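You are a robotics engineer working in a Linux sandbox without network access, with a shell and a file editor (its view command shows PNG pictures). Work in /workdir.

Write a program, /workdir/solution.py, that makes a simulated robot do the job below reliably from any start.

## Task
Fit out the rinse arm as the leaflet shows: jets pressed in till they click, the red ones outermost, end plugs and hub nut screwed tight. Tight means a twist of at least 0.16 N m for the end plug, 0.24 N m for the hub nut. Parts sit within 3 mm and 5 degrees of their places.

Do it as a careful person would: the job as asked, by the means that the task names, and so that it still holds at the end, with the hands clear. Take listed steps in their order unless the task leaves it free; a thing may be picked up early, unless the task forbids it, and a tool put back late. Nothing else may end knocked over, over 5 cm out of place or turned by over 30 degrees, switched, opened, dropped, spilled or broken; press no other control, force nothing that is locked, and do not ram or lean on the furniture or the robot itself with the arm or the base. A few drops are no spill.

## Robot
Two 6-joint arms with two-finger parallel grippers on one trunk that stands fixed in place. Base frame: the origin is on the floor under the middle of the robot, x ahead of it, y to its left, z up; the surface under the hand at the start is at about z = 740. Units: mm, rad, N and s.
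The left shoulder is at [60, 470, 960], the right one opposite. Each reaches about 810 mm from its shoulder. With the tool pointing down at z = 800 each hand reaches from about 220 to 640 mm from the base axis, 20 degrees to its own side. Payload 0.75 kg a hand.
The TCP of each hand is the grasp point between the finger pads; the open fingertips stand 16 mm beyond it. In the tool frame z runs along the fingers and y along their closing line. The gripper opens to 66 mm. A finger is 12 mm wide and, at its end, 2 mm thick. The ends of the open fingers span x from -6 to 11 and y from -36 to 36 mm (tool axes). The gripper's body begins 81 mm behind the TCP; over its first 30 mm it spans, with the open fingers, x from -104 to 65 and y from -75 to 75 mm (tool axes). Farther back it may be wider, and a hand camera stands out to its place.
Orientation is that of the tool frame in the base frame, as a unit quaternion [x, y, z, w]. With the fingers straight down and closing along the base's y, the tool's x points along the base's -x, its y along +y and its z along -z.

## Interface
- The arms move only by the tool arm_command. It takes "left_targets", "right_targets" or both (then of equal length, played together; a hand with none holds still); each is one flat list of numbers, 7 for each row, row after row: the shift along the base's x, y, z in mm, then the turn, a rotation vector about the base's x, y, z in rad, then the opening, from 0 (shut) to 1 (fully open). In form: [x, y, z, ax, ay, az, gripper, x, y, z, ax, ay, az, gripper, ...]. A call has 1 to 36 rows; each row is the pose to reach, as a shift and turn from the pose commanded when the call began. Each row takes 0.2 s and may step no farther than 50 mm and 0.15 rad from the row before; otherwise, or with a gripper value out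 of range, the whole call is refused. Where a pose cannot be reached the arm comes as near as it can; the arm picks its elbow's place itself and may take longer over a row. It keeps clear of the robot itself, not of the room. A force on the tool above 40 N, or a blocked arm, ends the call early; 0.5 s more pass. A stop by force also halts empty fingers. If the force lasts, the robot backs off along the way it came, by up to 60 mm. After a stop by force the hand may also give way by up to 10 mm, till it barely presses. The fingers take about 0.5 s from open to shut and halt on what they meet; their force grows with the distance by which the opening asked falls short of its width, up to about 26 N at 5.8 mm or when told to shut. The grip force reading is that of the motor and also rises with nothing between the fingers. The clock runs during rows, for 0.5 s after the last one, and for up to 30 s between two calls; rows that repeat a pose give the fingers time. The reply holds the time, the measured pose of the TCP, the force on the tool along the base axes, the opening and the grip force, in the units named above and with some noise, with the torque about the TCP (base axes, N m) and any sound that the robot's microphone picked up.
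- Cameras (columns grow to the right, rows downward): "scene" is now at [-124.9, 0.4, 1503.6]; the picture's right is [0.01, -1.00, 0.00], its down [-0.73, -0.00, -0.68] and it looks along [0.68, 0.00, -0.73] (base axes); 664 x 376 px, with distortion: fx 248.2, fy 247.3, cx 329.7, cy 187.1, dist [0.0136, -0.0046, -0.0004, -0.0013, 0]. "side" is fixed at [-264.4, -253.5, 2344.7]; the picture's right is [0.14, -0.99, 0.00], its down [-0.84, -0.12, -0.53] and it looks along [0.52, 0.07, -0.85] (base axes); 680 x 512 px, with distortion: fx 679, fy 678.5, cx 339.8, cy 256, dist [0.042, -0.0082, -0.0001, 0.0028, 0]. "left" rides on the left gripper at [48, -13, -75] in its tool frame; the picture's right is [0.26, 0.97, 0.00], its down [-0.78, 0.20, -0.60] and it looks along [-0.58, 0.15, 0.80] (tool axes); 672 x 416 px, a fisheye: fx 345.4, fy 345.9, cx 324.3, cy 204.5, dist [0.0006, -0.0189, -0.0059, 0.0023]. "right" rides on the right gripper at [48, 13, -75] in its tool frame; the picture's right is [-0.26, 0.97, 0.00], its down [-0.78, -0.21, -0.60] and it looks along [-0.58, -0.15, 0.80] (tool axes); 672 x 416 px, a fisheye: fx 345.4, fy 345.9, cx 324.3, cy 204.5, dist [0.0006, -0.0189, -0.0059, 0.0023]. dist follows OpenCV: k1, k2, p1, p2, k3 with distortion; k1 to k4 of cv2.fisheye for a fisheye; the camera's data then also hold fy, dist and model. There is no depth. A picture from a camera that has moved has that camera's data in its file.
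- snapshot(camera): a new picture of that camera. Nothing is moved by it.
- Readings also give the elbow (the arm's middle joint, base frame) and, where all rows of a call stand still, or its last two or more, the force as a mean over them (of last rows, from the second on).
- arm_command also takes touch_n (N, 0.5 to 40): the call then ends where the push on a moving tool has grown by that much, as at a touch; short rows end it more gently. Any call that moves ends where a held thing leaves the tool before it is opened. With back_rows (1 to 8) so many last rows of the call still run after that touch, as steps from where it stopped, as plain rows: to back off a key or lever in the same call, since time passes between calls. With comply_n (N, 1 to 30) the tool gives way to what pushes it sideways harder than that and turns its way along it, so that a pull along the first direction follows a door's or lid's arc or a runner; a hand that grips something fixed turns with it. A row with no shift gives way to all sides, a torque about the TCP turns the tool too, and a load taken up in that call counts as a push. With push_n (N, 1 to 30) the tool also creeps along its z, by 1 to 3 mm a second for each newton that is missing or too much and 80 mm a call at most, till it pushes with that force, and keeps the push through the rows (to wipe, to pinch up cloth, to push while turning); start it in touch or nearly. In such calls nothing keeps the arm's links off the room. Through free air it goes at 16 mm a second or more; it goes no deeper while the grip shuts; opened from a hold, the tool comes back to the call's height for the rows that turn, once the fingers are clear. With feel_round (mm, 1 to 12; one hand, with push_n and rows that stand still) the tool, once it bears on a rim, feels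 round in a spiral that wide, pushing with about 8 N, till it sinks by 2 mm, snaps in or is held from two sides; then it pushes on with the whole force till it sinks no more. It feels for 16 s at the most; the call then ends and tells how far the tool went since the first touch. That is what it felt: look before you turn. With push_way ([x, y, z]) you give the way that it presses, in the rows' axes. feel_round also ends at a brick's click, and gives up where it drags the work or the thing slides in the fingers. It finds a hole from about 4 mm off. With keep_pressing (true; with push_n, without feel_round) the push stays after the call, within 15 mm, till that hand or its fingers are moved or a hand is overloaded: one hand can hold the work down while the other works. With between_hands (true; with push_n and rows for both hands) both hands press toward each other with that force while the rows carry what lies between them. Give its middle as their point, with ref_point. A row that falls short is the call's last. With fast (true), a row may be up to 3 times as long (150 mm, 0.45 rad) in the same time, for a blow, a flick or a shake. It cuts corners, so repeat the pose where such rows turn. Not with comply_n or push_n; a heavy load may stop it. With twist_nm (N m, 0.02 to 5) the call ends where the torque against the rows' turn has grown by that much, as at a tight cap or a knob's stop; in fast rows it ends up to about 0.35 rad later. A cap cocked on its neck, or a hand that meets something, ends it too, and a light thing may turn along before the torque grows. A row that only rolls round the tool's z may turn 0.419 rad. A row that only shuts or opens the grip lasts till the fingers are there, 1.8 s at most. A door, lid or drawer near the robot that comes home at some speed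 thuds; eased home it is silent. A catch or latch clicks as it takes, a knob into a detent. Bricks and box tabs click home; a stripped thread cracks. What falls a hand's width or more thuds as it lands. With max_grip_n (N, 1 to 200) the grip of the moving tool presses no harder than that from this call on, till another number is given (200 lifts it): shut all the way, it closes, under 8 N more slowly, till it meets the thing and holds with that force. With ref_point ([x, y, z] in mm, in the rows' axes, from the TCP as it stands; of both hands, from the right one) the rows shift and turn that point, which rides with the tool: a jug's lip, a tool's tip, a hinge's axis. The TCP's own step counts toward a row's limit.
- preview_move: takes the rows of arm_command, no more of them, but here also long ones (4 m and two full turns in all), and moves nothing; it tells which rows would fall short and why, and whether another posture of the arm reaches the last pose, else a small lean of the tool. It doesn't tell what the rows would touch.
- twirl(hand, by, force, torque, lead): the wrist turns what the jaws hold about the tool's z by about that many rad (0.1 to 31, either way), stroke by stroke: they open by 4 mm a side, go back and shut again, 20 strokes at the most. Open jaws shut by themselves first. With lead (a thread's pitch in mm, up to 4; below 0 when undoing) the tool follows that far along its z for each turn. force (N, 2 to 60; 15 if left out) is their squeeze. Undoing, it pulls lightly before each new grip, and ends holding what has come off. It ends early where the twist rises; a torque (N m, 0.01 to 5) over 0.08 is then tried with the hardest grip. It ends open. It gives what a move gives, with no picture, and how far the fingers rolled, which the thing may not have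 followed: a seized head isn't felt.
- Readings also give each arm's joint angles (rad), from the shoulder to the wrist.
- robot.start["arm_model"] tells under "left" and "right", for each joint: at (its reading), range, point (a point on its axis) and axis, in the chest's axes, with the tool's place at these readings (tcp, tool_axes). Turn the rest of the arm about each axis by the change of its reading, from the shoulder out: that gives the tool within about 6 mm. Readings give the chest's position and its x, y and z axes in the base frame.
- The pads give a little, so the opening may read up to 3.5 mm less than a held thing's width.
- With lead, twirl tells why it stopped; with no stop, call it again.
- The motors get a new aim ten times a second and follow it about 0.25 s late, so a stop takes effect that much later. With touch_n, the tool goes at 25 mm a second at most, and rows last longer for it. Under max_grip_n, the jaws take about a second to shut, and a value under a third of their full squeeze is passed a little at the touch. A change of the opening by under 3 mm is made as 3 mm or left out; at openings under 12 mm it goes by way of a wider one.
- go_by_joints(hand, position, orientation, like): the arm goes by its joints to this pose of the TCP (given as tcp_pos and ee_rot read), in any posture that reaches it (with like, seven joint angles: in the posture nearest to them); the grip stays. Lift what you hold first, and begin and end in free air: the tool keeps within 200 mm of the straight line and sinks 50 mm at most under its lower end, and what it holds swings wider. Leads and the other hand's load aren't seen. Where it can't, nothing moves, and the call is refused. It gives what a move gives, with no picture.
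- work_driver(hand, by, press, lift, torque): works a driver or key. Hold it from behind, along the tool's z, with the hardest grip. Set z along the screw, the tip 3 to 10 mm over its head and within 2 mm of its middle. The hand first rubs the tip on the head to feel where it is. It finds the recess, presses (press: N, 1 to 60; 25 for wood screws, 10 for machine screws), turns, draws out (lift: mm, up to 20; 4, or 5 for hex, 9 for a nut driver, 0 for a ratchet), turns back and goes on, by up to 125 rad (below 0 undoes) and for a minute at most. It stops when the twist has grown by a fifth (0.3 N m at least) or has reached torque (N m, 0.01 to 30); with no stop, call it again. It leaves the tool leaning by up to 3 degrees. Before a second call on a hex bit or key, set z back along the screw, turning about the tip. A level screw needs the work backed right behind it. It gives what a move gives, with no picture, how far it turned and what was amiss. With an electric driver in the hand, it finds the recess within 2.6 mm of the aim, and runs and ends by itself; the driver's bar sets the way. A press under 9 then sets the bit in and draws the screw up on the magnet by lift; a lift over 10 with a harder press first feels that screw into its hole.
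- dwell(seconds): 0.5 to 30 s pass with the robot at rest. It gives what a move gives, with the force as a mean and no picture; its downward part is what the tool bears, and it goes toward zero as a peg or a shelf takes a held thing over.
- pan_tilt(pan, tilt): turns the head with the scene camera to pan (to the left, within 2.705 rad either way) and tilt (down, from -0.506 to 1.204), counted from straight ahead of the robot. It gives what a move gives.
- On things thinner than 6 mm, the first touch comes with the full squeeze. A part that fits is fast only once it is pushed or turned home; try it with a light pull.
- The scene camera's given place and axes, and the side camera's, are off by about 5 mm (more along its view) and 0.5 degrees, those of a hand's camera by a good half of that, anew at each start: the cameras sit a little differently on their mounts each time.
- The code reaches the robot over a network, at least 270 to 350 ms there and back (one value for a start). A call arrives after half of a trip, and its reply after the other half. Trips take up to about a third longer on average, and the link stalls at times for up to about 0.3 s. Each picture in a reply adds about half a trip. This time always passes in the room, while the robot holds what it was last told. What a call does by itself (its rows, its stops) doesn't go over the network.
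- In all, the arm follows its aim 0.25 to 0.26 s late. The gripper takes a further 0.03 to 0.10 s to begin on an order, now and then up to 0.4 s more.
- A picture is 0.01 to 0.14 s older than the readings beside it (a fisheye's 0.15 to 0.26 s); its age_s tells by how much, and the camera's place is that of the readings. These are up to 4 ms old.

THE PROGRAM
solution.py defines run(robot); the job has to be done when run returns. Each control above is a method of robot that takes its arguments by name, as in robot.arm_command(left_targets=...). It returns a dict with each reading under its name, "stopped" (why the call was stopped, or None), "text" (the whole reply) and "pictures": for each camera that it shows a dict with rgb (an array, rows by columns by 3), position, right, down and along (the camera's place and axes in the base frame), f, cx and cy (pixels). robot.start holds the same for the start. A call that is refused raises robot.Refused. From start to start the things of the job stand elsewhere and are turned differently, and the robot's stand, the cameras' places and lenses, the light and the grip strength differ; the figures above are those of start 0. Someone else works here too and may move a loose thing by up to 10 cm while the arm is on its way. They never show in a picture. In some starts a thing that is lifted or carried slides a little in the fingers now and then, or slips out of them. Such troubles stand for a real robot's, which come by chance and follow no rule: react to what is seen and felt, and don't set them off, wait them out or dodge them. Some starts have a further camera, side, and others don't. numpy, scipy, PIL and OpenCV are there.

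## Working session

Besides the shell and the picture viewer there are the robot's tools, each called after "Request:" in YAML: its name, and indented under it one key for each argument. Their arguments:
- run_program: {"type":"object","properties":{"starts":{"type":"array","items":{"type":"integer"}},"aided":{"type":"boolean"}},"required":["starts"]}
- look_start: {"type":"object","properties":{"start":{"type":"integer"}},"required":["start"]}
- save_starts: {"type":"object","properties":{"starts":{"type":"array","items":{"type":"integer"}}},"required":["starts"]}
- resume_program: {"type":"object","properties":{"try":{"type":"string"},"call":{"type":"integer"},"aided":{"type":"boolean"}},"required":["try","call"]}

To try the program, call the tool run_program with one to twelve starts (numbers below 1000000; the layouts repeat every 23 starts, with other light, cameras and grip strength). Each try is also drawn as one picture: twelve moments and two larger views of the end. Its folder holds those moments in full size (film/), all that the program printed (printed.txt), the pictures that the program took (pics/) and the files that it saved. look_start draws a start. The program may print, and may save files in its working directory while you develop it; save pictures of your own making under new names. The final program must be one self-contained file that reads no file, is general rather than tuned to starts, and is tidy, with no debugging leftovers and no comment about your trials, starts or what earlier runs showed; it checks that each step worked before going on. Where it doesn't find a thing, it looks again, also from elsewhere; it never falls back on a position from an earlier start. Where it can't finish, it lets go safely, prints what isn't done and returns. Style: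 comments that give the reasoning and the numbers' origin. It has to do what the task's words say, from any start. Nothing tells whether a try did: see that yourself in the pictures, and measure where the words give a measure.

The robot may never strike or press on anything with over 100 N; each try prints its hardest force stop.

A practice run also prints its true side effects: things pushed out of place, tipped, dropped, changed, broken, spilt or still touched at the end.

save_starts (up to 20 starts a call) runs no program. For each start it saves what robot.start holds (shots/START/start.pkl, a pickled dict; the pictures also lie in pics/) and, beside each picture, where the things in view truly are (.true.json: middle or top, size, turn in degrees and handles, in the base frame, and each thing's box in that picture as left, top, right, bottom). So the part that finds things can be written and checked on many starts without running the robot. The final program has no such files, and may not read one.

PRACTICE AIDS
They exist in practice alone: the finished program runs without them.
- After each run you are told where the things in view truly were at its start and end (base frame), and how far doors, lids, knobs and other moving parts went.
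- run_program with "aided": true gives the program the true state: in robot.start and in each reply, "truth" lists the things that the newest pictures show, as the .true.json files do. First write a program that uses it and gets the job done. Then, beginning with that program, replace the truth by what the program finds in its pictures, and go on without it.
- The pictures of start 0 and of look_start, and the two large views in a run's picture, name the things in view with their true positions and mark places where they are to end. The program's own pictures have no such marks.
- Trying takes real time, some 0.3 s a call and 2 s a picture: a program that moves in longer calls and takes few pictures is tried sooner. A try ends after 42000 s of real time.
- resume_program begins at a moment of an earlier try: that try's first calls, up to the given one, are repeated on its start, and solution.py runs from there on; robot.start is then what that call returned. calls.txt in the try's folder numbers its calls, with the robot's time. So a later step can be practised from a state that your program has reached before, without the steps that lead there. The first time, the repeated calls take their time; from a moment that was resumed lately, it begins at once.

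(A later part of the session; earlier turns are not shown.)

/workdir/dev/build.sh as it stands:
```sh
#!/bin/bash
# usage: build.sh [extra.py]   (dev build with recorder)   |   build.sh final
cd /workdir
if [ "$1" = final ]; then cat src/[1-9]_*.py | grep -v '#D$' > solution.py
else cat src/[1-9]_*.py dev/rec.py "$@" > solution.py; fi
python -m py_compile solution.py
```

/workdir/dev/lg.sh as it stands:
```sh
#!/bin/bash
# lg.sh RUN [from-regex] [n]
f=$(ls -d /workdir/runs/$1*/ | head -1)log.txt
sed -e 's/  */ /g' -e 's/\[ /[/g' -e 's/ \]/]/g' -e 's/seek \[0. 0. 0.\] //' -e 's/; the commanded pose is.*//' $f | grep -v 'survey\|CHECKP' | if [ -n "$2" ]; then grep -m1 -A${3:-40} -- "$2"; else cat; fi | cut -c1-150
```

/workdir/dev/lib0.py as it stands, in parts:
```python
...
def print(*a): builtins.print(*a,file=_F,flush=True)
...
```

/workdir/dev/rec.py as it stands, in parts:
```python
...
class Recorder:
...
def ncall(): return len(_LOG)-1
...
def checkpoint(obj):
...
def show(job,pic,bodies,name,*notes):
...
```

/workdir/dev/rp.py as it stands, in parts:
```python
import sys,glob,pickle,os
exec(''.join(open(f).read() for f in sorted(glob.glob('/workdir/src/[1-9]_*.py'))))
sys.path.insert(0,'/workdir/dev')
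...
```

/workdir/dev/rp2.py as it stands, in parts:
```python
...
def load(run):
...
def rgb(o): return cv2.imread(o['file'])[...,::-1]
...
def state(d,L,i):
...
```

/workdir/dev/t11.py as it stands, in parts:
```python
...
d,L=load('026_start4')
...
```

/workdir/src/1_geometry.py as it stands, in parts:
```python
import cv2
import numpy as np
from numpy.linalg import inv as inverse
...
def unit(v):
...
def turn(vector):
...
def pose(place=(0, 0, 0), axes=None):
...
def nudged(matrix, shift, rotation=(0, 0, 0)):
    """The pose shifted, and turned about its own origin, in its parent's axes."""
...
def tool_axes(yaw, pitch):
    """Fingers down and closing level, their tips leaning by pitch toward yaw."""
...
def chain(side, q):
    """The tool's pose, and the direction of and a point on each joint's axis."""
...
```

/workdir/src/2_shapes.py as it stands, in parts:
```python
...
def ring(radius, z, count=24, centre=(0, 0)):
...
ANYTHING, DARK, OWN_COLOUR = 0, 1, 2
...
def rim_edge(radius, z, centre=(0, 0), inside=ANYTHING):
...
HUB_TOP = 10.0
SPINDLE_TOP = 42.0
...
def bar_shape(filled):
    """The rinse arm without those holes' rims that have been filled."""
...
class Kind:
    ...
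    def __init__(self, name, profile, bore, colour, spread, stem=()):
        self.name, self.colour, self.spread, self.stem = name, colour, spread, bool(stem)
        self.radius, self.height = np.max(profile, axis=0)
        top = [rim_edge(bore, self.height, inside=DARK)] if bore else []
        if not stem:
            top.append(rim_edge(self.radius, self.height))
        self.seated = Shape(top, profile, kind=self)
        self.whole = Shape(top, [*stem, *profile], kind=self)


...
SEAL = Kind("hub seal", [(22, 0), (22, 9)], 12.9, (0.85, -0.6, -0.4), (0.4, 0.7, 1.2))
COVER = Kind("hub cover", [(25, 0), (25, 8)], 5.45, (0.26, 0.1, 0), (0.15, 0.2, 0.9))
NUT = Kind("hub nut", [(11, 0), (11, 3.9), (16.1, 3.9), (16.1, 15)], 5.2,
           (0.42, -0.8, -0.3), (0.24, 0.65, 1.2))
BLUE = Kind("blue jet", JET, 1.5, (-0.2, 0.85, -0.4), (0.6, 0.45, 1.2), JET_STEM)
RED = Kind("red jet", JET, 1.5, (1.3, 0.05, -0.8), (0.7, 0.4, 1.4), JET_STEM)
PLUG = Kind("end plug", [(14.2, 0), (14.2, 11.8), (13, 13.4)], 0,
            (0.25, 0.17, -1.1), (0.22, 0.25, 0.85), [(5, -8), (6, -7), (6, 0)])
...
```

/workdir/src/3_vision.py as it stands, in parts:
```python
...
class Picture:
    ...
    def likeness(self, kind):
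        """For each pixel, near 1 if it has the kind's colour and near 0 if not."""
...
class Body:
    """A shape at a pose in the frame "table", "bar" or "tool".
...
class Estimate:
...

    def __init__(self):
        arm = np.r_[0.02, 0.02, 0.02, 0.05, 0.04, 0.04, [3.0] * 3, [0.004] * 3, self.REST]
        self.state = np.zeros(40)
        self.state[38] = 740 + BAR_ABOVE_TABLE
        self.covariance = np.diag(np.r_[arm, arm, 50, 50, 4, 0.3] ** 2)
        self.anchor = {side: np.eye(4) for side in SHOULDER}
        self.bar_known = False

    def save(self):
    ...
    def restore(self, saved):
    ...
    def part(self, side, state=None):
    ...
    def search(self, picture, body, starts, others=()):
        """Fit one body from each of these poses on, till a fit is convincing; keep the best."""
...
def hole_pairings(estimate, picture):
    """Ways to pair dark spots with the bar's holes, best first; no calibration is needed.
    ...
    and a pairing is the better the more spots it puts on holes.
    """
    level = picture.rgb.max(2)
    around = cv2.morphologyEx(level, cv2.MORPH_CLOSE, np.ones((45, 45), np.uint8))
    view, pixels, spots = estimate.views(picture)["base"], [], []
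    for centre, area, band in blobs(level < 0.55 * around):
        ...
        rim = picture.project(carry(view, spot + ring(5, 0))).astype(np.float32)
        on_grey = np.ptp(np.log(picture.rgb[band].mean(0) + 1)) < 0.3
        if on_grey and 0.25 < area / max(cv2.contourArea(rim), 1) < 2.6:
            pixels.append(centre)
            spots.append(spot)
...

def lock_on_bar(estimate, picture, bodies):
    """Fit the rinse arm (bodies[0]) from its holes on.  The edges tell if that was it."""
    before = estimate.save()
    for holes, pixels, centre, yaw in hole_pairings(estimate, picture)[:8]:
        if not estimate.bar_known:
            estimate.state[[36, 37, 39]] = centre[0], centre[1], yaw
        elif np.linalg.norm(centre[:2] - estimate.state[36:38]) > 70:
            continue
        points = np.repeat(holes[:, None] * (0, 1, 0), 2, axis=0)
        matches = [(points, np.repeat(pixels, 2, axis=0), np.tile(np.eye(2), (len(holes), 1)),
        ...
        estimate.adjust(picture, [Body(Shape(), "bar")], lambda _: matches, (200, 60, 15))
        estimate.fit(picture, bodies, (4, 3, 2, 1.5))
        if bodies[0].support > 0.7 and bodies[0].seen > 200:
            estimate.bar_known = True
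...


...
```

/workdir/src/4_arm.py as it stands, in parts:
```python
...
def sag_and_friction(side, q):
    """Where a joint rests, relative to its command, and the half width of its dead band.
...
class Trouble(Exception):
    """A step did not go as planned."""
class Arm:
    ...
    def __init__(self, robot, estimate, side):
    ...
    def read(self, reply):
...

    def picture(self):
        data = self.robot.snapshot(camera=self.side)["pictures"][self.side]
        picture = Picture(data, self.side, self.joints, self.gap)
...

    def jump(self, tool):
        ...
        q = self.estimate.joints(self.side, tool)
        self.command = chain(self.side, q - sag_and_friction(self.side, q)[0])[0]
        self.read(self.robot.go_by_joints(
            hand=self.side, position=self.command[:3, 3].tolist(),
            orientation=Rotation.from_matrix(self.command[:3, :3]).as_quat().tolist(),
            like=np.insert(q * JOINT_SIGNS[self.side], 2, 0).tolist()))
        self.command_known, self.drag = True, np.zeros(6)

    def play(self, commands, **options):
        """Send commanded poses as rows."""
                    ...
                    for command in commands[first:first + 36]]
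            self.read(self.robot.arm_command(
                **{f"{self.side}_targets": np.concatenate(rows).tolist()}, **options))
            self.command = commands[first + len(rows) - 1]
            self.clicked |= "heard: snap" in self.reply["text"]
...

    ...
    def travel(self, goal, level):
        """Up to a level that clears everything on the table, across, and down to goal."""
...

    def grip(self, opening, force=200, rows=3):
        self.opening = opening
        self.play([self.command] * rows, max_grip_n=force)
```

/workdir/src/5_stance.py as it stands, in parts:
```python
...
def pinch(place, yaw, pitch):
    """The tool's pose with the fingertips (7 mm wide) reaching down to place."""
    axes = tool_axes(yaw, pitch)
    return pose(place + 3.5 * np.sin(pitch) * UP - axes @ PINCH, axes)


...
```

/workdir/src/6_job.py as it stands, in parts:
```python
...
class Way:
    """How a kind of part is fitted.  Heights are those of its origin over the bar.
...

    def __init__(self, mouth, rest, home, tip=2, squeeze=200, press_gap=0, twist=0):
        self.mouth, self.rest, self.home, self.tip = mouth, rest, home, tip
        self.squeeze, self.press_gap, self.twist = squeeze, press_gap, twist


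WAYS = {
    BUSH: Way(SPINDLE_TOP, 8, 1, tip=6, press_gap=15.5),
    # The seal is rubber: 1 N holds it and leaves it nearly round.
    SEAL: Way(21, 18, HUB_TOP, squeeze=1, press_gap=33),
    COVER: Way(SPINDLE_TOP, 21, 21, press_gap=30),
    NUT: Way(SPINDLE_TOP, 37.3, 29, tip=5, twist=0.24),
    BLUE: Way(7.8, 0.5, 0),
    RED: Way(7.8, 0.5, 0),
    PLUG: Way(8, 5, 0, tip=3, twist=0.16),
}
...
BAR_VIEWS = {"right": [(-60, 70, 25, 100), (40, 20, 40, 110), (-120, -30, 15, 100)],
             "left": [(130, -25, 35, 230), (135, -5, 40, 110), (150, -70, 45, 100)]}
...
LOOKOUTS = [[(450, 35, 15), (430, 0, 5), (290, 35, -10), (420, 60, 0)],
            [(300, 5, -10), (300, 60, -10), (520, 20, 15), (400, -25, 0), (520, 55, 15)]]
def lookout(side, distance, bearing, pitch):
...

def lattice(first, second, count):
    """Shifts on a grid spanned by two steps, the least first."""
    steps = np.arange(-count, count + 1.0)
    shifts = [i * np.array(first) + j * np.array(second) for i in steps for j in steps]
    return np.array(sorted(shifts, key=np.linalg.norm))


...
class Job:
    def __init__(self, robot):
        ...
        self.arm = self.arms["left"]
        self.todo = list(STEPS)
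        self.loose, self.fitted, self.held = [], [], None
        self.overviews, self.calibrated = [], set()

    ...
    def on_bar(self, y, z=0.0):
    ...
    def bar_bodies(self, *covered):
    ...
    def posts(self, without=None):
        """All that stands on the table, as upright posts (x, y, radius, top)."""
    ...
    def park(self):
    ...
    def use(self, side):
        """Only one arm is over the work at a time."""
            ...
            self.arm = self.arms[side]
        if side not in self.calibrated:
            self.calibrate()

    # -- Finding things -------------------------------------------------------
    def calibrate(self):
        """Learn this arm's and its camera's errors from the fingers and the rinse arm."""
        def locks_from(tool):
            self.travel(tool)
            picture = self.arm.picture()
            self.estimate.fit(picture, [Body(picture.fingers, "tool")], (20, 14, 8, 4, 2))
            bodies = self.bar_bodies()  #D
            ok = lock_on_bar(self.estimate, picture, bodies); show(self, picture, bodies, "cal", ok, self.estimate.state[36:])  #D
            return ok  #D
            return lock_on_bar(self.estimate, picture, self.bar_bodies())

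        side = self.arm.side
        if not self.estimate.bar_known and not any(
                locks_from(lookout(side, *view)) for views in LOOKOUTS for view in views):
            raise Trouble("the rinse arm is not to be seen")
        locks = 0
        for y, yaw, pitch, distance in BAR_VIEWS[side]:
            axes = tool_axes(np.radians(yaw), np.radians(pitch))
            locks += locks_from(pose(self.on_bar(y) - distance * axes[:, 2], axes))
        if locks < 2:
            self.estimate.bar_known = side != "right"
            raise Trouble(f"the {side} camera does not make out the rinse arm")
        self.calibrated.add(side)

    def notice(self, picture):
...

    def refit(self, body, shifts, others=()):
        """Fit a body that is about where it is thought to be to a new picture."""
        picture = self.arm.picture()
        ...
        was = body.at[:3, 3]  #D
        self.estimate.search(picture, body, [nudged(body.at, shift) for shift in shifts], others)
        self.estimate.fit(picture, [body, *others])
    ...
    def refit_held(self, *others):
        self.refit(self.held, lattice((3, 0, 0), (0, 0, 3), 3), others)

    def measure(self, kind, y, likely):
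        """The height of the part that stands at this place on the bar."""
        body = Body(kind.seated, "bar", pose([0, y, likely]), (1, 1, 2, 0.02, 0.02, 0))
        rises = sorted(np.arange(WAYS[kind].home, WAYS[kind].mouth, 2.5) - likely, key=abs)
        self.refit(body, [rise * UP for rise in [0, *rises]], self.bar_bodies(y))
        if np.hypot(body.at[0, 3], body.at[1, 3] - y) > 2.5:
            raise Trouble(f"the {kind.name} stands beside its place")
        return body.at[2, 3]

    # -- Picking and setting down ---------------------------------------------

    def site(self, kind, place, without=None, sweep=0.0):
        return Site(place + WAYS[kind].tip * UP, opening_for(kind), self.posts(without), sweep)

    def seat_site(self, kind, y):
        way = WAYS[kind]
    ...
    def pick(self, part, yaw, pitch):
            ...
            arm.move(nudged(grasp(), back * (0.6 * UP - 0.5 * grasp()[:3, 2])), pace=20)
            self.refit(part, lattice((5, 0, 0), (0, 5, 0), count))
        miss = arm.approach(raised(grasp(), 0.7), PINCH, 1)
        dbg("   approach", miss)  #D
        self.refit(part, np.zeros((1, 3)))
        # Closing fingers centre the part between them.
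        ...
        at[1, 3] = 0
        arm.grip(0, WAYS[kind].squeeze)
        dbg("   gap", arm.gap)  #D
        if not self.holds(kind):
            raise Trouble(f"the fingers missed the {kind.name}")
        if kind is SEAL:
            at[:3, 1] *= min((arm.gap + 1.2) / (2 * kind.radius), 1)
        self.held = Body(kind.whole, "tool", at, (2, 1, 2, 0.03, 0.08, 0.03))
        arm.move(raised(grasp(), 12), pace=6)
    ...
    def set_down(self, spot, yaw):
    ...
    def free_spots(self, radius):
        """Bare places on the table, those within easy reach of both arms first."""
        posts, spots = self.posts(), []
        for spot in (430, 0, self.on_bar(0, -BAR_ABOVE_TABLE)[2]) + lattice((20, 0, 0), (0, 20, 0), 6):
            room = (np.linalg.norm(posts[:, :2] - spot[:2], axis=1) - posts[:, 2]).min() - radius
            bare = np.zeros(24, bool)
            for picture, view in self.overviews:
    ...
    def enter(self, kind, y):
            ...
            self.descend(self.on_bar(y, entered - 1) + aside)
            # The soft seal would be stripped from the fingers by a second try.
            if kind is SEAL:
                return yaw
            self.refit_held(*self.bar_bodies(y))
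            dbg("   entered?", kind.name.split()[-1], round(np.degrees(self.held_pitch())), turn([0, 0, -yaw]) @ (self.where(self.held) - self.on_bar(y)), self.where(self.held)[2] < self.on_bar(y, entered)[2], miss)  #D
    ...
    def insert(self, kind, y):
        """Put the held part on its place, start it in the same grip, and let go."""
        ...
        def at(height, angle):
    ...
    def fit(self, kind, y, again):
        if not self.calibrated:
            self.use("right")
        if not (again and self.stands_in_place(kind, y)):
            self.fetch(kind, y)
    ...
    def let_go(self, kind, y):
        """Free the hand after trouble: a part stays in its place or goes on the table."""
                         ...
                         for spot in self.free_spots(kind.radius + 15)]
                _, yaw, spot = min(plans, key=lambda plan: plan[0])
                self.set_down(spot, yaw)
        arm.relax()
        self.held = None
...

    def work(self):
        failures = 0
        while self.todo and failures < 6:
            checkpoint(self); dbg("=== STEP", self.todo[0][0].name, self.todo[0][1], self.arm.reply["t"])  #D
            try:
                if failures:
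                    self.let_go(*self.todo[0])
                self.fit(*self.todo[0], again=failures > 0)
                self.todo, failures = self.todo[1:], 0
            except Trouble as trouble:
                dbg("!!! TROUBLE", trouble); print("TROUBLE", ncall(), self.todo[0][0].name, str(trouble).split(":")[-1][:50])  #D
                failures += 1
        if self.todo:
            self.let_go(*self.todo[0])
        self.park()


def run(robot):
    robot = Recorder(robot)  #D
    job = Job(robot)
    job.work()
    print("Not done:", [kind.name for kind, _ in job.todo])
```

```bash
cd /workdir/dev; cat > t12.py <<'E'
from rp2 import *
for d in sorted(glob.glob('/workdir/runs/0[012]*')):
    if not os.path.exists(d+'/log.pkl'): continue
    try: d,L=load(os.path.basename(d))
    except Exception as e: continue
    for i,e in enumerate(L):
        n,k,o=e
        if n=='arm_command' and k.get('max_grip_n',200)<200:
            s='left' if 'left_targets' in k else 'right'
            nx=[x[2] for x in L[i:i+4] if x[0]=='arm_command']
            print(os.path.basename(d),i,s,k['max_grip_n'],len(k[s+'_targets'])//7,round(k[s+'_targets'][-1]*66,1),[(x[s+'_finger_gap'],x[s+'_finger_force']) for x in nx])
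E
python t12.py; ./lg.sh 026_start2 "STEP hub seal" 40
```

```text
012_start0 90 left 8 3 0.0 [(38.2, 6.5), (37.4, 6.8), (37.4, 6.3)]
012_start0 110 right 8 3 0.0 [(38.5, 7.0), (37.3, 6.6), (37.3, 7.1)]
013_start0 98 left 2 3 0.0 [(42.1, 1.4), (42.1, 1.9), (42.1, 1.4)]
013_start0 118 right 2 3 0.0 [(41.8, 1.1), (41.8, 1.1), (41.8, 1.8)]
025_start0 96 left 2 3 0.0 [(40.1, 2.2), (40.5, 2.8), (40.5, 3.1)]
025_start0 125 right 2 3 0.0 [(41.2, 3.1), (41.0, 2.6), (41.0, 2.1)]
026_start2 147 left 1 3 0.0 [(39.7, 2.4), (40.6, 3.6), (40.6, 3.5)]
026_start2 173 right 1 3 0.0 [(41.0, 1.1), (41.0, 2.0), (41.0, 1.8)]
026_start3 98 left 1 3 0.0 [(43.4, 0.9), (43.4, 1.5), (43.4, 1.3)]
026_start3 130 right 1 3 0.0 [(40.6, 3.5), (40.6, 3.2), (40.6, 3.6)]
026_start4 113 left 1 3 0.0 [(49.0, 0.0), (42.1, 1.5), (52.2, 0.0), (52.2, 0.1)]
026_start4 137 left 1 3 0.0 [(43.6, 0.7), (42.8, 1.3), (42.8, 0.6)]
026_start4 166 right 1 3 0.0 [(43.6, 0.1), (43.6, 0.5), (43.6, 0.9)]
=== STEP hub seal 0 296.2
hand over [330. 0. 737.03] 0.18 0.05 30.0 [-35.02 -95.12]
140 table [42.1 285.9 -0.6] lean[0. 0.] T[-8. -4. 3.] 0 sup 1.00/742 moved [1.46 0.3 -0.58]
142 table [41.9 286. -0.5] lean[0. 0.] T[-7. -4. 3.] 0 sup 0.99/885 moved [-0.22 0.02 0.07]
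 approach [0.53 -0.14 -0.41]
146 table [42.1 286. -0.6] lean[0. 0.] T[-8. -4. 3.] 0 sup 0.99/1015 moved [0.17 0. -0.06]
 gap 39.7
150 held [7.3 0.1 19.] lean[-0.1 -0.3] T[-7. -5. 3.] 0 sup 0.81/901 moved [-0.08 0.08 -0.34]
stance right 0.05 22.0 [74.91 31.26] [331.73 -1.06 737.19]
166 table [-261. 147.1 0.3] lean[0. 0.] T[-7. -2. 2.] 0 sup 0.98/745 moved [-0.35 0.33 0.35]
168 table [-260.9 147.2 0.1] lean[0. 0.] T[-7. -2. 2.] 0 sup 0.99/968 moved [0.09 0.05 -0.27]
 approach [0.25 0.54 -0.33]
172 table [-261. 147.3 -0.1] lean[0. 0.] T[-7. -2. 2.] 0 sup 0.99/1173 moved [-0.1 0.13 -0.15]
 gap 41.0
176 held [7.4 0. 18.9] lean[-0.1 0.5] T[-8. -2. 3.] 0 sup 0.87/1022 moved [0.52 0.02 -0.42]
178 held [8.5 0.4 16.5] lean[2.4 1.9] T[-8. -3. -1.] 0 sup 0.68/1137 0.78/951 moved [1.07 0.35 -2.43]
191 bar [0.9 0.1 15.4] lean[1.4 -4.9] T[-8. -4. 4.] 19 sup 0.34/845 0.82/957 moved [0.86 0.1 -2.59]
!!! TROUBLE the hub seal is not where it was thought to be
=== STEP hub seal 0 414.1
196 bar [0.1 0. 14.2] lean[3.9 -4.5] T[-7. -4. 5.] 19 sup 0.36/663 0.84/895 moved [0.09 0. -3.85]
 spot hub nut [504.06 -392.17 737.19] 0.88 166 False 1
 spot red jet [447.46 18.45 753.22] 0.87 58 False 1
 spot blue jet [438.26 62.55 753.22] 0.88 56 False 1
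!!! TROUBLE no hub seal is to be seen
=== STEP hub seal 0 524.9
241 bar [0.3 0.1 13.8] lean[3.9 -3.8] T[-7. -4. 6.] 19 sup 0.35/659 0.81/851 moved [0.34 0.08 -4.21]
 spot end plug [559.9 -249.29 753.12] 0.35 76 True 0
 spot red jet [447.24 18.39 753.16] 0.86 58 False 1
 spot blue jet [437.96 62.47 753.16] 0.89 56 False 1
!!! TROUBLE no hub seal is to be seen
=== STEP hub seal 0 644.0
286 bar [0.2 -0.1 13.8] lean[3.5 -4.4] T[-7. -4. 6.] 19 sup 0.36/663 0.85/891 moved [0.24 -0.07 -4.2]
!!! TROUBLE no hub seal is to be seen
=== STEP hub seal 0 762.9
331 bar [0. -0.1 14.3] lean[4.2 -4.1] T[-7. -4. 5.] 19 sup 0.33/660 0.84/879 moved [0.01 -0.11 -3.68]
 spot red jet [447. 18.48 753.08] 0.79 57 False 1
!!! TROUBLE no hub seal is to be seen
=== STEP hub seal 0 881.7
376 bar [-0. -0.1 14.4] lean[4.1 -4.2] T[-7. -4. 5.] 19 sup 0.31/683 0.81/904 moved [-0.01 -0.11 -3.61]
 spot end plug [559.06 -233.63 753.] 0.31 76 True 0
 spot red jet [446.84 18.03 753.04] 0.8 58 False 1
```

```bash
cd /workdir/dev; for s in 1 2 3 4; do echo == $s; ./lg.sh 026_start$s | grep ' cal ' | head -14; done; cat t1.py t8.py t9.py
```

```text
== 1
7 cal sup 0.13/408 False [0. 0. 774. 0.]
9 cal sup 0.00/0 False [0. 0. 774. 0.]
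11 cal sup 0.41/594 False [0. 0. 774. 0.]
13 cal sup 0.00/0 False [0. 0. 774. 0.]
15 cal sup 0.37/35 False [0. 0. 774. 0.]
17 cal sup 0.98/254 True [581.24 -116.83 773.6 0.1]
19 cal sup 0.00/0 False [581.23 -116.85 773.6 0.1]
21 cal sup 0.00/0 False [581.25 -116.82 773.6 0.1]
23 cal sup 0.00/0 False [581.27 -116.8 773.6 0.1]
28 cal sup 0.00/0 False [581.27 -116.79 773.6 0.1]
30 cal sup 0.00/0 False [581.27 -116.79 773.6 0.1]
32 cal sup 0.39/686 False [581.27 -116.78 773.6 0.1]
34 cal sup 0.00/0 False [581.28 -116.78 773.6 0.1]
36 cal sup 0.18/323 False [581.28 -116.78 773.6 0.1]
== 2
7 cal sup 0.95/941 True [585.34 -148.8 773.81 0.01]
9 cal sup 0.80/1043 True [593.81 -145.27 772.57 0.01]
11 cal sup 0.95/1477 True [593.75 -146.67 769.97 0.]
13 cal sup 0.81/526 True [593.98 -146.7 769.87 0.]
24 cal sup 0.96/842 True [591.68 -144.41 769.88 0.01]
26 cal sup 0.95/1149 True [592.69 -146.04 769.83 0.01]
28 cal sup 0.84/638 True [592.79 -145.72 769.94 0.]
== 3
7 cal sup 0.95/908 True [584.9 -149.85 773.83 0.01]
9 cal sup 0.82/1031 True [591.51 -149.14 773.12 0.]
11 cal sup 0.95/1454 True [591.46 -150.04 771.6 -0.]
13 cal sup 0.87/542 True [591.83 -149.84 771.48 -0.]
24 cal sup 0.95/869 True [587.8 -143.99 772.05 0.01]
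26 cal sup 0.95/1166 True [587.34 -143.28 771.9 0.01]
28 cal sup 0.88/645 True [587.2 -142.95 771.52 0.01]
== 4
7 cal sup 0.94/940 True [589.89 -161.53 773.96 -0.03]
9 cal sup 0.77/1010 True [593.07 -156.4 771.34 -0.02]
11 cal sup 0.96/1484 True [591.12 -156.75 770.52 -0.01]
13 cal sup 0.00/0 False [591.12 -156.86 770.37 -0.01]
24 cal sup 0.96/880 True [585.59 -148.14 770.24 0.01]
26 cal sup 0.96/1165 True [585.28 -147.63 770.41 0.01]
28 cal sup 0.89/723 True [584.89 -147.36 771.08 0.01]
from rp import *
from cam import shots
import time
S=shots('007_start0');E=Estimate();E.state[36:38]=585,-150
out=[]
for s in S[:6:3]+S[9:10]:
    pic=Picture(s['pic'],s['h'],s['q'],s['o'][s['h']+'_finger_gap']);E.arrive(pic)
    f=Body(pic.fingers,'tool');t=time.time();E.fit(pic,[f],(20,14,8,4,2));print(time.time()-t,f.support,E.part(s['h'])[1])
    out.append(overlay(E,pic,[f],solids=True))
mont(out)
from rp2 import *
from scipy.optimize import least_squares
for run,i in(('025',99),('025',128),('026_start2',150),('026_start2',176),('026_start3',133)):
    d,L=load(run);E,pic,B=state(d,L,i);side=pic.side;gap=L[i-1][2][side+'_finger_gap']
    ax=unit(B[0].at[:3,2]);y=unit(np.array([0,1.,0])-ax*ax[1]);R=np.column_stack([np.cross(y,ax),y,ax]);at=pose(B[0].at[:3,3],R)
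    p=np.array([0,0,0,0,0,1,.95,1,.95]);V=E.views(pic)['tool']
    def pts(p,e):
        r=np.hypot(e[:,0],e[:,1]);s=np.where(r[:,None]>15,[p[5],p[6],1],[p[7],p[8],1]);return carry(V@nudged(at,p[:3],[p[3],p[4],0]),e[:,:3]*s)
    e=E.visible_edges(pic,[Body(SEAL.whole,'tool',at@np.diag([1,.93,1,1]))])[0]
    for reach in(8,5,3,2,2):
        px=pic.project(pts(p,e));n=pic.outline(e,V@at)[1];o,f=pic.find_edges(px,n,e[:,9],SEAL,reach);t=px+o[:,None]*n
        r=least_squares(lambda q:np.r_[((pic.project(pts(q,e))-t)*n).sum(1)[f],q[:3]*.3,q[3:5]*20],p,loss='cauchy',f_scale=.4);p=r.x
    print(run,i,gap,'shift',p[:3],'outer',p[5:7]*22,'bore',p[7:9]*12.9,np.abs(r.fun).mean().round(2))
from rp2 import *
import json
def pics():
    for run,ii in(('026_start1',(7,9,11,19)),('026_start2',(7,)),('026_start3',(7,)),('026_start4',(7,))):
        d,L=load(run)
        for i in ii: yield run+str(i),state(d,L,i)[:2]
for name,(E,pic) in pics():
    level=pic.rgb.max(2);around=cv2.morphologyEx(level,cv2.MORPH_CLOSE,np.ones((45,45),np.uint8));view=E.views(pic)['base'];o=[]
    for centre,area,band in blobs(level<.55*around):
        spot=on_plane(pic,view,centre,774);rim=pic.project(carry(view,spot+ring(5,0))).astype(np.float32)
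        if abs(spot[0]-585)<35 and abs(spot[1]+150)<230: o.append((spot[1],area/max(cv2.contourArea(rim),1),np.ptp(np.log(pic.rgb[band].mean(0)+1)),*np.median(pic.colours[band],0)))
    print(name,len(o),np.median(o,0)[1:] if o else '',len(hole_pairings(E,pic)))
# colour statistics of each kind in the start pictures
import collections
S=collections.defaultdict(list)
for run in sorted(glob.glob('/workdir/runs/02[56]_*')):
    d,L=load(os.path.basename(run))
    for f in sorted(glob.glob(d+'/s*.pkl'))[:400]:
        i=int(os.path.basename(f)[1:-4]);B=pickle.load(open(f,'rb'))[5]
        if len(B)==1 and B[0][2] and B[0][0]=='table':
            E,pic,B=state(d,L,i);b=B[0];k=b.shape.kind;px=pic.project(carry(E.views(pic)['table']@b.at,ring(k.radius*.75,k.height*(1 if not k.stem else .8),12))).astype(int)
            if pic.shows(px).all(): S[k.name,run[-1]].append(np.median(pic.colours[px[:,1],px[:,0]],0))
for k,v in sorted(S.items()): print(k,np.median(v,0),kind_of(k[0]).colour)
```

```bash
cd /workdir; cp -r src /tmp/src_026; python - <<'E'
import re
def sub(f,a,b,n=1):
    s=open(f).read(); assert s.count(a)>=1,(f,a); open(f,'w').write(s.replace(a,b) if n==0 else s.replace(a,b,n))
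V,J,S,A,T='src/3_vision.py','src/6_job.py','src/2_shapes.py','src/4_arm.py','src/5_stance.py'
sub(V,"""        on_grey = np.ptp(np.log(picture.rgb[band].mean(0) + 1)) < 0.3
        if on_grey and""","""        on_grey = np.median(picture.likeness(COVER)[band]) > 0.3  # the bar has the cover's colour
        if on_grey and""")
sub(V,'''def lock_on_bar(estimate, picture, bodies):
    """Fit the rinse arm (bodies[0]) from its holes on.  The edges tell if that was it."""
    before = estimate.save()
    for holes, pixels, centre, yaw in hole_pairings(estimate, picture)[:8]:
        if not estimate.bar_known:
            estimate.state[[36, 37, 39]] = centre[0], centre[1], yaw
        elif np.linalg.norm(centre[:2] - estimate.state[36:38]) > 70:
            continue
''','''def lock_on_bar(estimate, picture, first):
    """Fit the rinse arm from its holes on.  Its edges tell if the pairing was right.

    The holes are nearly evenly spaced, so a camera's first lock has to show much of
    the bar, and later ones must lie within half a spacing of what is expected.
    """
    before, bar = estimate.save(), Body(bar_shape(()), "bar")
    for holes, pixels, centre, yaw in hole_pairings(estimate, picture)[:8]:
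        if not estimate.bar_known:
            estimate.state[[36, 37, 39]] = centre[0], centre[1], yaw
        elif np.linalg.norm(centre[:2] - estimate.state[36:38]) > (70 if first else 20):
            continue
''')
sub(V,'''        estimate.fit(picture, bodies, (4, 3, 2, 1.5))
        if bodies[0].support > 0.7 and bodies[0].seen > 200:''','''        estimate.fit(picture, [bar], (4, 3, 2, 1.5))
        dbg("   lock", bar.support, round(bar.seen))  #D
        if bar.support > 0.7 and bar.seen > (550 if first else 200):''')
sub(S,"""        top = [rim_edge(bore, self.height, inside=DARK)] if bore else []
""","""        # A narrow bore is dark; a wide one shows what lies behind it.
        top = [rim_edge(bore, self.height, inside=DARK if bore < 10 else ANYTHING)] if bore else []
""")
sub(T,'''fingertips (7 mm wide) reaching down to place."""
    axes = tool_axes(yaw, pitch)
    return pose(place + 3.5 * np.sin(pitch)''','''fingertips (12 mm wide) reaching down to place."""
    axes = tool_axes(yaw, pitch)
    return pose(place + 6 * np.sin(pitch)''')
sub(A,'''    def grip(self, opening, force=200, rows=3):
        self.opening = opening
        self.play([self.command] * rows, max_grip_n=force)''','''    def grip(self, opening, rows=3):
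        self.opening = opening
        self.play([self.command] * rows)''')
sub(J,'''tip=2, squeeze=200, press_gap=0, twist=0):''','''tip=2, shut=0, press_gap=0, twist=0):''')
sub(J,'''self.squeeze, self.press_gap, self.twist = squeeze,''','''self.shut, self.press_gap, self.twist = shut,''')
sub(J,'''    # The seal is rubber: 1 N holds it and leaves it nearly round.
    SEAL: Way(21, 18, HUB_TOP, squeeze=1, press_gap=33),
    COVER: Way(SPINDLE_TOP, 21, 21, press_gap=30),
    NUT: Way(SPINDLE_TOP, 37.3, 29, tip=5, twist=0.24),
    BLUE: Way(7.8, 0.5, 0),
    RED: Way(7.8, 0.5, 0),
    PLUG: Way(8, 5, 0, tip=3, twist=0.16),''','''    # The rubber seal gives 1 mm for each newton: 2 mm hold it and leave it nearly round.
    SEAL: Way(21, 17, HUB_TOP, tip=1, shut=42, press_gap=33),
    COVER: Way(SPINDLE_TOP, 21, 21, tip=1, press_gap=30),
    NUT: Way(SPINDLE_TOP, 37.3, 29, tip=4, twist=0.24),
    BLUE: Way(7.8, 0.5, 0),
    RED: Way(7.8, 0.5, 0),
    PLUG: Way(8, 5, 0, tip=2.5, twist=0.16),''')
sub(J,'''        if side not in self.calibrated:
            self.calibrate()
''','')
sub(J,'''        def locks_from(tool):
            self.travel(tool)''','''        def locks_from(tool, first):
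            self.travel(tool)''')
sub(J,'''            bodies = self.bar_bodies()  #D
            ok = lock_on_bar(self.estimate, picture, bodies); show(self, picture, bodies, "cal", ok, self.estimate.state[36:])  #D
            return ok  #D
            return lock_on_bar(self.estimate, picture, self.bar_bodies())

        side = self.arm.side
        if not self.estimate.bar_known and not any(
                locks_from(lookout(side, *view)) for views in LOOKOUTS for view in views):
            raise Trouble("the rinse arm is not to be seen")
        locks = 0
        for y, yaw, pitch, distance in BAR_VIEWS[side]:
            axes = tool_axes(np.radians(yaw), np.radians(pitch))
            locks += locks_from(pose(self.on_bar(y) - distance * axes[:, 2], axes))
        if locks < 2:
            self.estimate.bar_known = side != "right"
            raise Trouble(f"the {side} camera does not make out the rinse arm")
        self.calibrated.add(side)
''','''            ok = lock_on_bar(self.estimate, picture, first); show(self, picture, self.bar_bodies(), "cal", ok, self.estimate.state[36:])  #D
            return ok  #D
            return lock_on_bar(self.estimate, picture, first)

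        self.estimate.reset()
        for side, views in BAR_VIEWS.items():
            self.use(side)
            if not self.estimate.bar_known and not any(
                    locks_from(lookout(side, *view), True) for view in sum(LOOKOUTS, [])):
                raise Trouble("the rinse arm is not to be seen")
            locks = int(side == "right")
            for y, yaw, pitch, distance in views:
                axes = tool_axes(np.radians(yaw), np.radians(pitch))
                locks += locks_from(pose(self.on_bar(y) - distance * axes[:, 2], axes), locks == 0)
            if locks < 2:
                raise Trouble(f"the {side} camera does not make out the rinse arm")
        self.calibrated = True
''')
sub(J,'''"""Learn this arm's and its camera's errors''','''"""Learn the arms' and their cameras' errors''')
sub(J,'''self.overviews, self.calibrated = [], set()''','''self.overviews, self.calibrated = [], False''')
sub(J,'''        if not self.calibrated:
            self.use("right")
''','''        if not self.calibrated:
            self.calibrate()
''')
sub(V,'''    def __init__(self):
        arm = np.r_''','''    def __init__(self):
        self.reset()

    def reset(self):
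        arm = np.r_''')
sub(J,'''        arm.grip(0, WAYS[kind].squeeze)
''','''        # They stop just short first, so as not to jolt the part and its rack.
        if not WAYS[kind].shut:
            arm.grip(2 * kind.radius + 4, rows=1)
        arm.grip(WAYS[kind].shut)
''')
sub(J,'''        if kind is SEAL:
            at[:3, 1] *= min((arm.gap + 1.2) / (2 * kind.radius), 1)
''','')
sub(J,'''            # The soft seal would be stripped from the fingers by a second try.
            if kind is SEAL:
                return yaw
''','')
sub(J,'''        body = Body(kind.seated, "bar", pose([0, y, likely]), (1, 1, 2, 0.02, 0.02, 0))
''','''        body = Body(kind.seated, "bar", pose([0, y, likely]), (1, 1, 2, 0.02, 0.02, 0))
''')
E
cd dev; cat > t13.py <<'E'
from rp2 import *
def dbg(*a): pass
for run,i,j in(('026_start2',176,178),('026_start3',133,135),('026_start4',169,171),('025',128,130)):
    d,L=load(run)
    for k in (i,j):
        try: E,pic,B=state(d,L,k)
        except Exception as e: print(run,k,'none');continue
        if k==i: at0=B[0].at.copy(); at0[:3,1]=unit(at0[:3,1])
        for sq in (1,(L[i-1][2][pic.side+'_finger_gap']+1.2)/44):
            b=Body(SEAL.whole,'tool',at0@np.diag([1,min(sq,1),1,1]),(2,1,2,.03,.08,.03));s=E.save()
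            E.search(pic,b,[b.at],B[1:]);E.fit(pic,[b,*B[1:]]);E.restore(s)
            print(run,k,round(sq,2),b.at[:3,3],'was',B[0].at[:3,3],round(b.support,2),b.doubt[:3])
E
python t13.py
```

```text
026_start2 176 1 [ 6.13 -0.27 21.62] was [ 7.41  0.02 18.95] 0.94 [0.1  0.05 0.18]
026_start2 176 0.96 [ 7.36  0.01 19.08] was [ 7.41  0.02 18.95] 0.95 [0.08 0.05 0.16]
026_start2 178 1 [ 7.12 -0.05 19.75] was [ 8.48  0.36 16.52] 0.8 [0.08 0.05 0.16]
026_start2 178 0.96 [ 8.46  0.35 16.57] was [ 8.48  0.36 16.52] 0.69 [0.08 0.04 0.17]
026_start3 133 1 [ 3.72 -0.47 21.08] was [ 5.52  0.01 17.61] 0.77 [0.12 0.06 0.22]
026_start3 133 0.95 [ 5.47 -0.02 17.74] was [ 5.52  0.01 17.61] 0.88 [0.1  0.05 0.18]
026_start3 135 1 [ 5.38 -0.11 17.91] was [ 7.19  0.48 14.06] 0.86 [0.09 0.05 0.18]
026_start3 135 0.95 [ 7.45  0.48 13.96] was [ 7.19  0.48 14.06] 0.65 [0.09 0.05 0.17]
026_start4 169 1 [ 4.2  -0.13 19.37] was [ 4.22 -0.13 19.32] 0.89 [0.09 0.05 0.16]
026_start4 169 1.02 [ 4.2  -0.13 19.37] was [ 4.22 -0.13 19.32] 0.89 [0.09 0.05 0.16]
026_start4 171 1 [ 4.65 -0.   18.57] was [ 4.66  0.   18.52] 0.85 [0.09 0.05 0.17]
026_start4 171 1.02 [ 4.65 -0.   18.57] was [ 4.66  0.   18.52] 0.85 [0.09 0.05 0.17]
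025 128 1 [ 3.42 -0.44 19.88] was [ 3.41 -0.44 19.95] 0.79 [0.12 0.06 0.2 ]
025 128 0.96 [ 3.94 -0.11 18.73] was [ 3.41 -0.44 19.95] 0.69 [0.13 0.06 0.21]
025 130 1 [ 3.61 -0.4  19.65] was [ 3.61 -0.39 19.65] 0.76 [0.12 0.06 0.2 ]
025 130 0.96 [ 4.2  -0.02 18.39] was [ 3.61 -0.39 19.65] 0.65 [0.14 0.06 0.23]
```

```bash
cd /workdir; cat > dev/ed.py <<'E'
def sub(f,a,b,n=1):
    s=open(f).read(); assert s.count(a)>=1,(f,a); open(f,'w').write(s.replace(a,b) if n==0 else s.replace(a,b,n))
G,S,V,A,T,J=['/workdir/src/'+n+'.py' for n in('1_geometry','2_shapes','3_vision','4_arm','5_stance','6_job')]
E
cd dev; python - <<'E'
from ed import *
sub(J,'''    def refit(self, body, shifts, others=()):
        """Fit a body that is about where it is thought to be to a new picture."""''','''    def refit(self, body, starts, others=()):
        """Fit a body that has about one of these poses to a new picture."""''')
sub(J,'''body, [nudged(body.at, shift) for shift in shifts], others)''','''body, starts, others)''')
sub(J,'''self.refit(self.held, lattice((3, 0, 0), (0, 0, 3), 3), others)''','''self.refit(self.held, around(self.held.at, (3, 0, 0), (0, 0, 3), 3), others)''')
sub(J,'''self.refit(part, lattice((5, 0, 0), (0, 5, 0), count))''','''self.refit(part, around(part.at, (5, 0, 0), (0, 5, 0), count))''')
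sub(J,'''self.refit(part, np.zeros((1, 3)))''','''self.refit(part, [part.at])''')
sub(J,'''def lattice(first, second, count):
    """Shifts on a grid spanned by two steps, the least first."""
    steps = np.arange(-count, count + 1.0)
    shifts = [i * np.array(first) + j * np.array(second) for i in steps for j in steps]
    return np.array(sorted(shifts, key=np.linalg.norm))
''','''def around(middle, first, second, count):
    """Poses on a grid spanned by two steps, those nearest to its middle first."""
    steps = np.arange(-count, count + 1.0)
    shifts = [i * np.array(first) + j * np.array(second) for i in steps for j in steps]
    return [nudged(middle, shift) for shift in sorted(shifts, key=np.linalg.norm)]
''')
sub(J,'''        posts, spots = self.posts(), []
        for spot in (430, 0, self.on_bar(0, -BAR_ABOVE_TABLE)[2]) + lattice((20, 0, 0), (0, 20, 0), 6):
''','''        posts, spots = self.posts(), []
        middle = pose([430, 0, self.on_bar(0, -BAR_ABOVE_TABLE)[2]])
        for spot in np.array(around(middle, (20, 0, 0), (0, 20, 0), 6))[:, :3, 3]:
''')
s=open(J).read();a=s.index('    def measure(');b=s.index('    # -- Picking and')
open(J,'w').write(s[:a]+'''    def measure(self, kind, y, likely):
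        """The height of the part that stands at this place on the bar, at its highest side."""
        way = WAYS[kind]
        heights = sorted(np.arange(way.home, way.mouth, 2.5), key=lambda z: abs(z - likely))
        starts = [pose([0, y, z]) for z in [likely, *heights]]
        if kind is SEAL:
            # It may hang on the bush's edge with its other side on the hub, 0.3 rad aslant.
            starts += [pose([0, y, 15], turn(slant)) for slant in ring(0.3, 0, 12)]
        body = Body(kind.seated, "bar", starts[0], (1, 1, 2, 0.02, 0.02, 0))
        self.refit(body, starts, self.bar_bodies(y))
        if np.hypot(body.at[0, 3], body.at[1, 3] - y) > 2.5 or body.at[2, 3] < way.home - 2:
            raise Trouble(f"the {kind.name} is not on its place")
        return body.at[2, 3] + kind.radius * max(np.hypot(*body.at[:2, 2]) - 0.04, 0)

'''+s[b:])
s=open(J).read();a=s.index('    def work(')
open(J,'w').write(s[:a]+'''    def work(self):
        """Do the steps in turn.  After trouble, free the hand, look again and retry."""
        failures = 0
        while self.todo and failures < 6:
            checkpoint(self); dbg("=== STEP", self.todo[0][0].name, self.todo[0][1], self.arm.reply["t"])  #D
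            try:
                if failures:
                    self.let_go(*self.todo[0])
                self.fit(*self.todo[0], again=failures > 0)
                self.todo, failures = self.todo[1:], 0
            except Trouble as trouble:
                dbg("!!! TROUBLE", trouble); print("TROUBLE", ncall(), self.todo[0][0].name, str(trouble).split(":")[-1][:50])  #D
                failures, self.trouble = failures + 1, trouble

    def withdraw(self):
        for _ in range(3):
            with suppress(Trouble):
                if self.todo:
                    self.let_go(*self.todo[0])
                return self.park()


def run(robot):
    robot = Recorder(robot)  #D
    job = Job(robot)
    job.work()
    job.withdraw()
    if job.todo:
        print(f"Stopped because {job.trouble}.")
        print("Not fitted:", ", ".join(kind.name for kind, _ in job.todo))
    else:
        print("The rinse arm is fitted out.")
''')
sub(J,'''        self.todo = list(STEPS)
''','''        self.todo, self.trouble = list(STEPS), None
''')
sub(G,'import cv2\n','from contextlib import suppress\n\nimport cv2\n')
sub(J,'''                _, yaw, spot = min(plans, key=lambda plan: plan[0])
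                self.set_down(spot, yaw)
''','''                if not plans:
                    raise Trouble("there is no bare place on the table")
                _, yaw, spot = min(plans, key=lambda plan: plan[0])
                self.set_down(spot, yaw)
''')
sub(A,'''    def picture(self):
        data = self.robot.snapshot(camera=self.side)["pictures"][self.side]''','''    def ask(self, control, **arguments):
        try:
            return getattr(self.robot, control)(**arguments)
        except self.robot.Refused as refusal:
            raise Trouble(f"{control} was refused: {refusal}") from refusal

    def picture(self):
        data = self.ask("snapshot", camera=self.side)["pictures"][self.side]''')
sub(A,'''        self.command = chain(self.side, q - sag_and_friction(self.side, q)[0])[0]
        self.read(self.robot.go_by_joints(
            hand=self.side, position=self.command[:3, 3].tolist(),
            orientation=Rotation.from_matrix(self.command[:3, :3]).as_quat().tolist(),
            like=np.insert(q * JOINT_SIGNS[self.side], 2, 0).tolist()))
        self.command_known, self.drag = True, np.zeros(6)
''','''        command = chain(self.side, q - sag_and_friction(self.side, q)[0])[0]
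        self.read(self.ask(
            "go_by_joints", hand=self.side, position=command[:3, 3].tolist(),
            orientation=Rotation.from_matrix(command[:3, :3]).as_quat().tolist(),
            like=np.insert(q * JOINT_SIGNS[self.side], 2, 0).tolist()))
        self.command, self.command_known, self.drag = command, True, np.zeros(6)
''')
sub(A,'''    def play(self, commands, **options):''','''    def play(self, commands):''')
sub(A,'''            self.read(self.robot.arm_command(
                **{f"{self.side}_targets": np.concatenate(rows).tolist()}, **options))
''','''            targets = {f"{self.side}_targets": np.concatenate(rows).tolist()}
            self.read(self.ask("arm_command", **targets))
''')
E
cd ..; dev/build.sh
```

```text
(no output)
```

Request:
run_program:
  starts: [1,2]
  aided: true

```text
start 1: the program ran to its end; ended at 2352 s after 1269 calls; force stops 0; side effects: none; picture: runs/029_start1/film.png
truly, at the start (base frame, mm): bearing bush middle [556.0, 140.0, 750.0], turned -81.0 degrees; hub seal middle [651.0, 155.0, 744.0], turned -73.0 degrees; hub cover middle [686.0, -492.0, 744.0], turned -103.0 degrees; red drive jet middle [417.0, -102.0, 760.0], turned -109.0 degrees; blue fan jet middle [432.0, -59.0, 760.0], turned -109.0 degrees; blue fan jet middle [403.0, -145.0, 760.0], turned -109.0 degrees; blue fan jet middle [431.0, -305.0, 760.0], turned -66.0 degrees; blue fan jet middle [412.0, -264.0, 760.0], turned -66.0 degrees; red drive jet middle [449.0, -346.0, 760.0], turned -66.0 degrees; end plug middle [449.0, -7.0, 759.0], turned -109.0 degrees; end plug middle [472.0, -396.0, 759.0], turned -66.0 degrees; hub nut middle [514.0, -485.0, 747.0], turned -126.0 degrees; left jet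 rack middle [427.0, -74.0, 748.0], turned -109.0 degrees; right jet rack middle [443.0, -332.0, 748.0], turned -66.0 degrees; rinse arm middle [585.0, -150.0, 785.0], turned -90.0 degrees
truly, at the end (base frame, mm): hub seal middle [584.0, -150.0, 788.0], turned -104.0 degrees; hub cover middle [585.0, -149.0, 799.0], turned -72.0 degrees; red drive jet middle [585.0, -15.0, 779.0], turned -174.0 degrees; blue fan jet middle [585.0, -55.0, 779.0], turned 173.0 degrees; blue fan jet middle [585.0, -95.0, 779.0], turned -129.0 degrees; blue fan jet middle [585.0, -205.0, 779.0], turned 0.0 degrees; blue fan jet middle [585.0, -245.0, 779.0], turned -27.0 degrees; red drive jet middle [585.0, -285.0, 779.0], turned -108.0 degrees; end plug middle [585.0, 37.0, 777.0], turned -95.0 degrees; end plug middle [585.0, -337.0, 777.0], turned 42.0 degrees; hub nut middle [585.0, -150.0, 810.0], turned -11.0 degrees; right jet rack middle [443.0, -333.0, 748.0], turned -66.0 degrees
TROUBLE 300 hub seal the hub seal does not go in
The rinse arm is fitted out.

start 2: the program ran to its end; ended at 707 s after 316 calls; force stops 0; side effects: none; picture: runs/029_start2/film.png
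truly, at the start (base frame, mm): bearing bush middle [533.0, 206.0, 750.0], turned -106.0 degrees; hub seal middle [626.0, 136.0, 744.0], turned -61.0 degrees; hub cover middle [664.0, -420.0, 744.0], turned -59.0 degrees; red drive jet middle [440.0, 16.0, 760.0], turned -79.0 degrees; blue fan jet middle [431.0, 60.0, 760.0], turned -79.0 degrees; blue fan jet middle [449.0, -28.0, 760.0], turned -79.0 degrees; blue fan jet middle [416.0, -301.0, 760.0], turned -95.0 degrees; blue fan jet middle [420.0, -257.0, 760.0], turned -95.0 degrees; red drive jet middle [411.0, -346.0, 760.0], turned -95.0 degrees; end plug middle [420.0, 114.0, 759.0], turned -79.0 degrees; end plug middle [406.0, -401.0, 759.0], turned -95.0 degrees; hub nut middle [494.0, -395.0, 747.0], turned -56.0 degrees; left jet rack middle [434.0, 45.0, 748.0], turned -79.0 degrees; right jet rack middle [413.0, -331.0, 748.0], turned -95.0 degrees
truly, at the end (base frame, mm): bearing bush middle [585.0, -150.0, 785.0], turned -152.0 degrees; hub seal middle [631.0, 136.0, 744.0], turned -61.0 degrees; hub cover middle [664.0, -420.0, 744.0], turned -59.0 degrees; red drive jet middle [440.0, 16.0, 760.0], turned -79.0 degrees; blue fan jet middle [431.0, 60.0, 760.0], turned -79.0 degrees; blue fan jet middle [449.0, -28.0, 760.0], turned -79.0 degrees; blue fan jet middle [416.0, -301.0, 760.0], turned -95.0 degrees; blue fan jet middle [420.0, -257.0, 760.0], turned -95.0 degrees; red drive jet middle [411.0, -346.0, 760.0], turned -95.0 degrees; end plug middle [420.0, 114.0, 759.0], turned -79.0 degrees; end plug middle [406.0, -401.0, 759.0], turned -95.0 degrees; hub nut middle [494.0, -395.0, 747.0], turned -56.0 degrees; right jet rack middle [413.0, -331.0, 748.0], turned -95.0 degrees
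TROUBLE 116 hub seal  the held thing left the tool; the commanded pose 
TROUBLE 156 hub seal  the held thing left the tool; the commanded pose 
TROUBLE 192 hub seal  the held thing left the tool; the commanded pose 
TROUBLE 233 hub seal  the held thing left the tool; the commanded pose 
TROUBLE 271 hub seal  the held thing left the tool; the commanded pose 
TROUBLE 310 hub seal  the held thing left the tool; the commanded pose 
Stopped because stopped in row 2 (left hand): the held thing left the tool; the commanded pose is now the measured one.
Not fitted: hub seal, hub cover, hub nut, blue jet, blue jet, blue jet, blue jet, red jet, red jet, end plug, end plug
```

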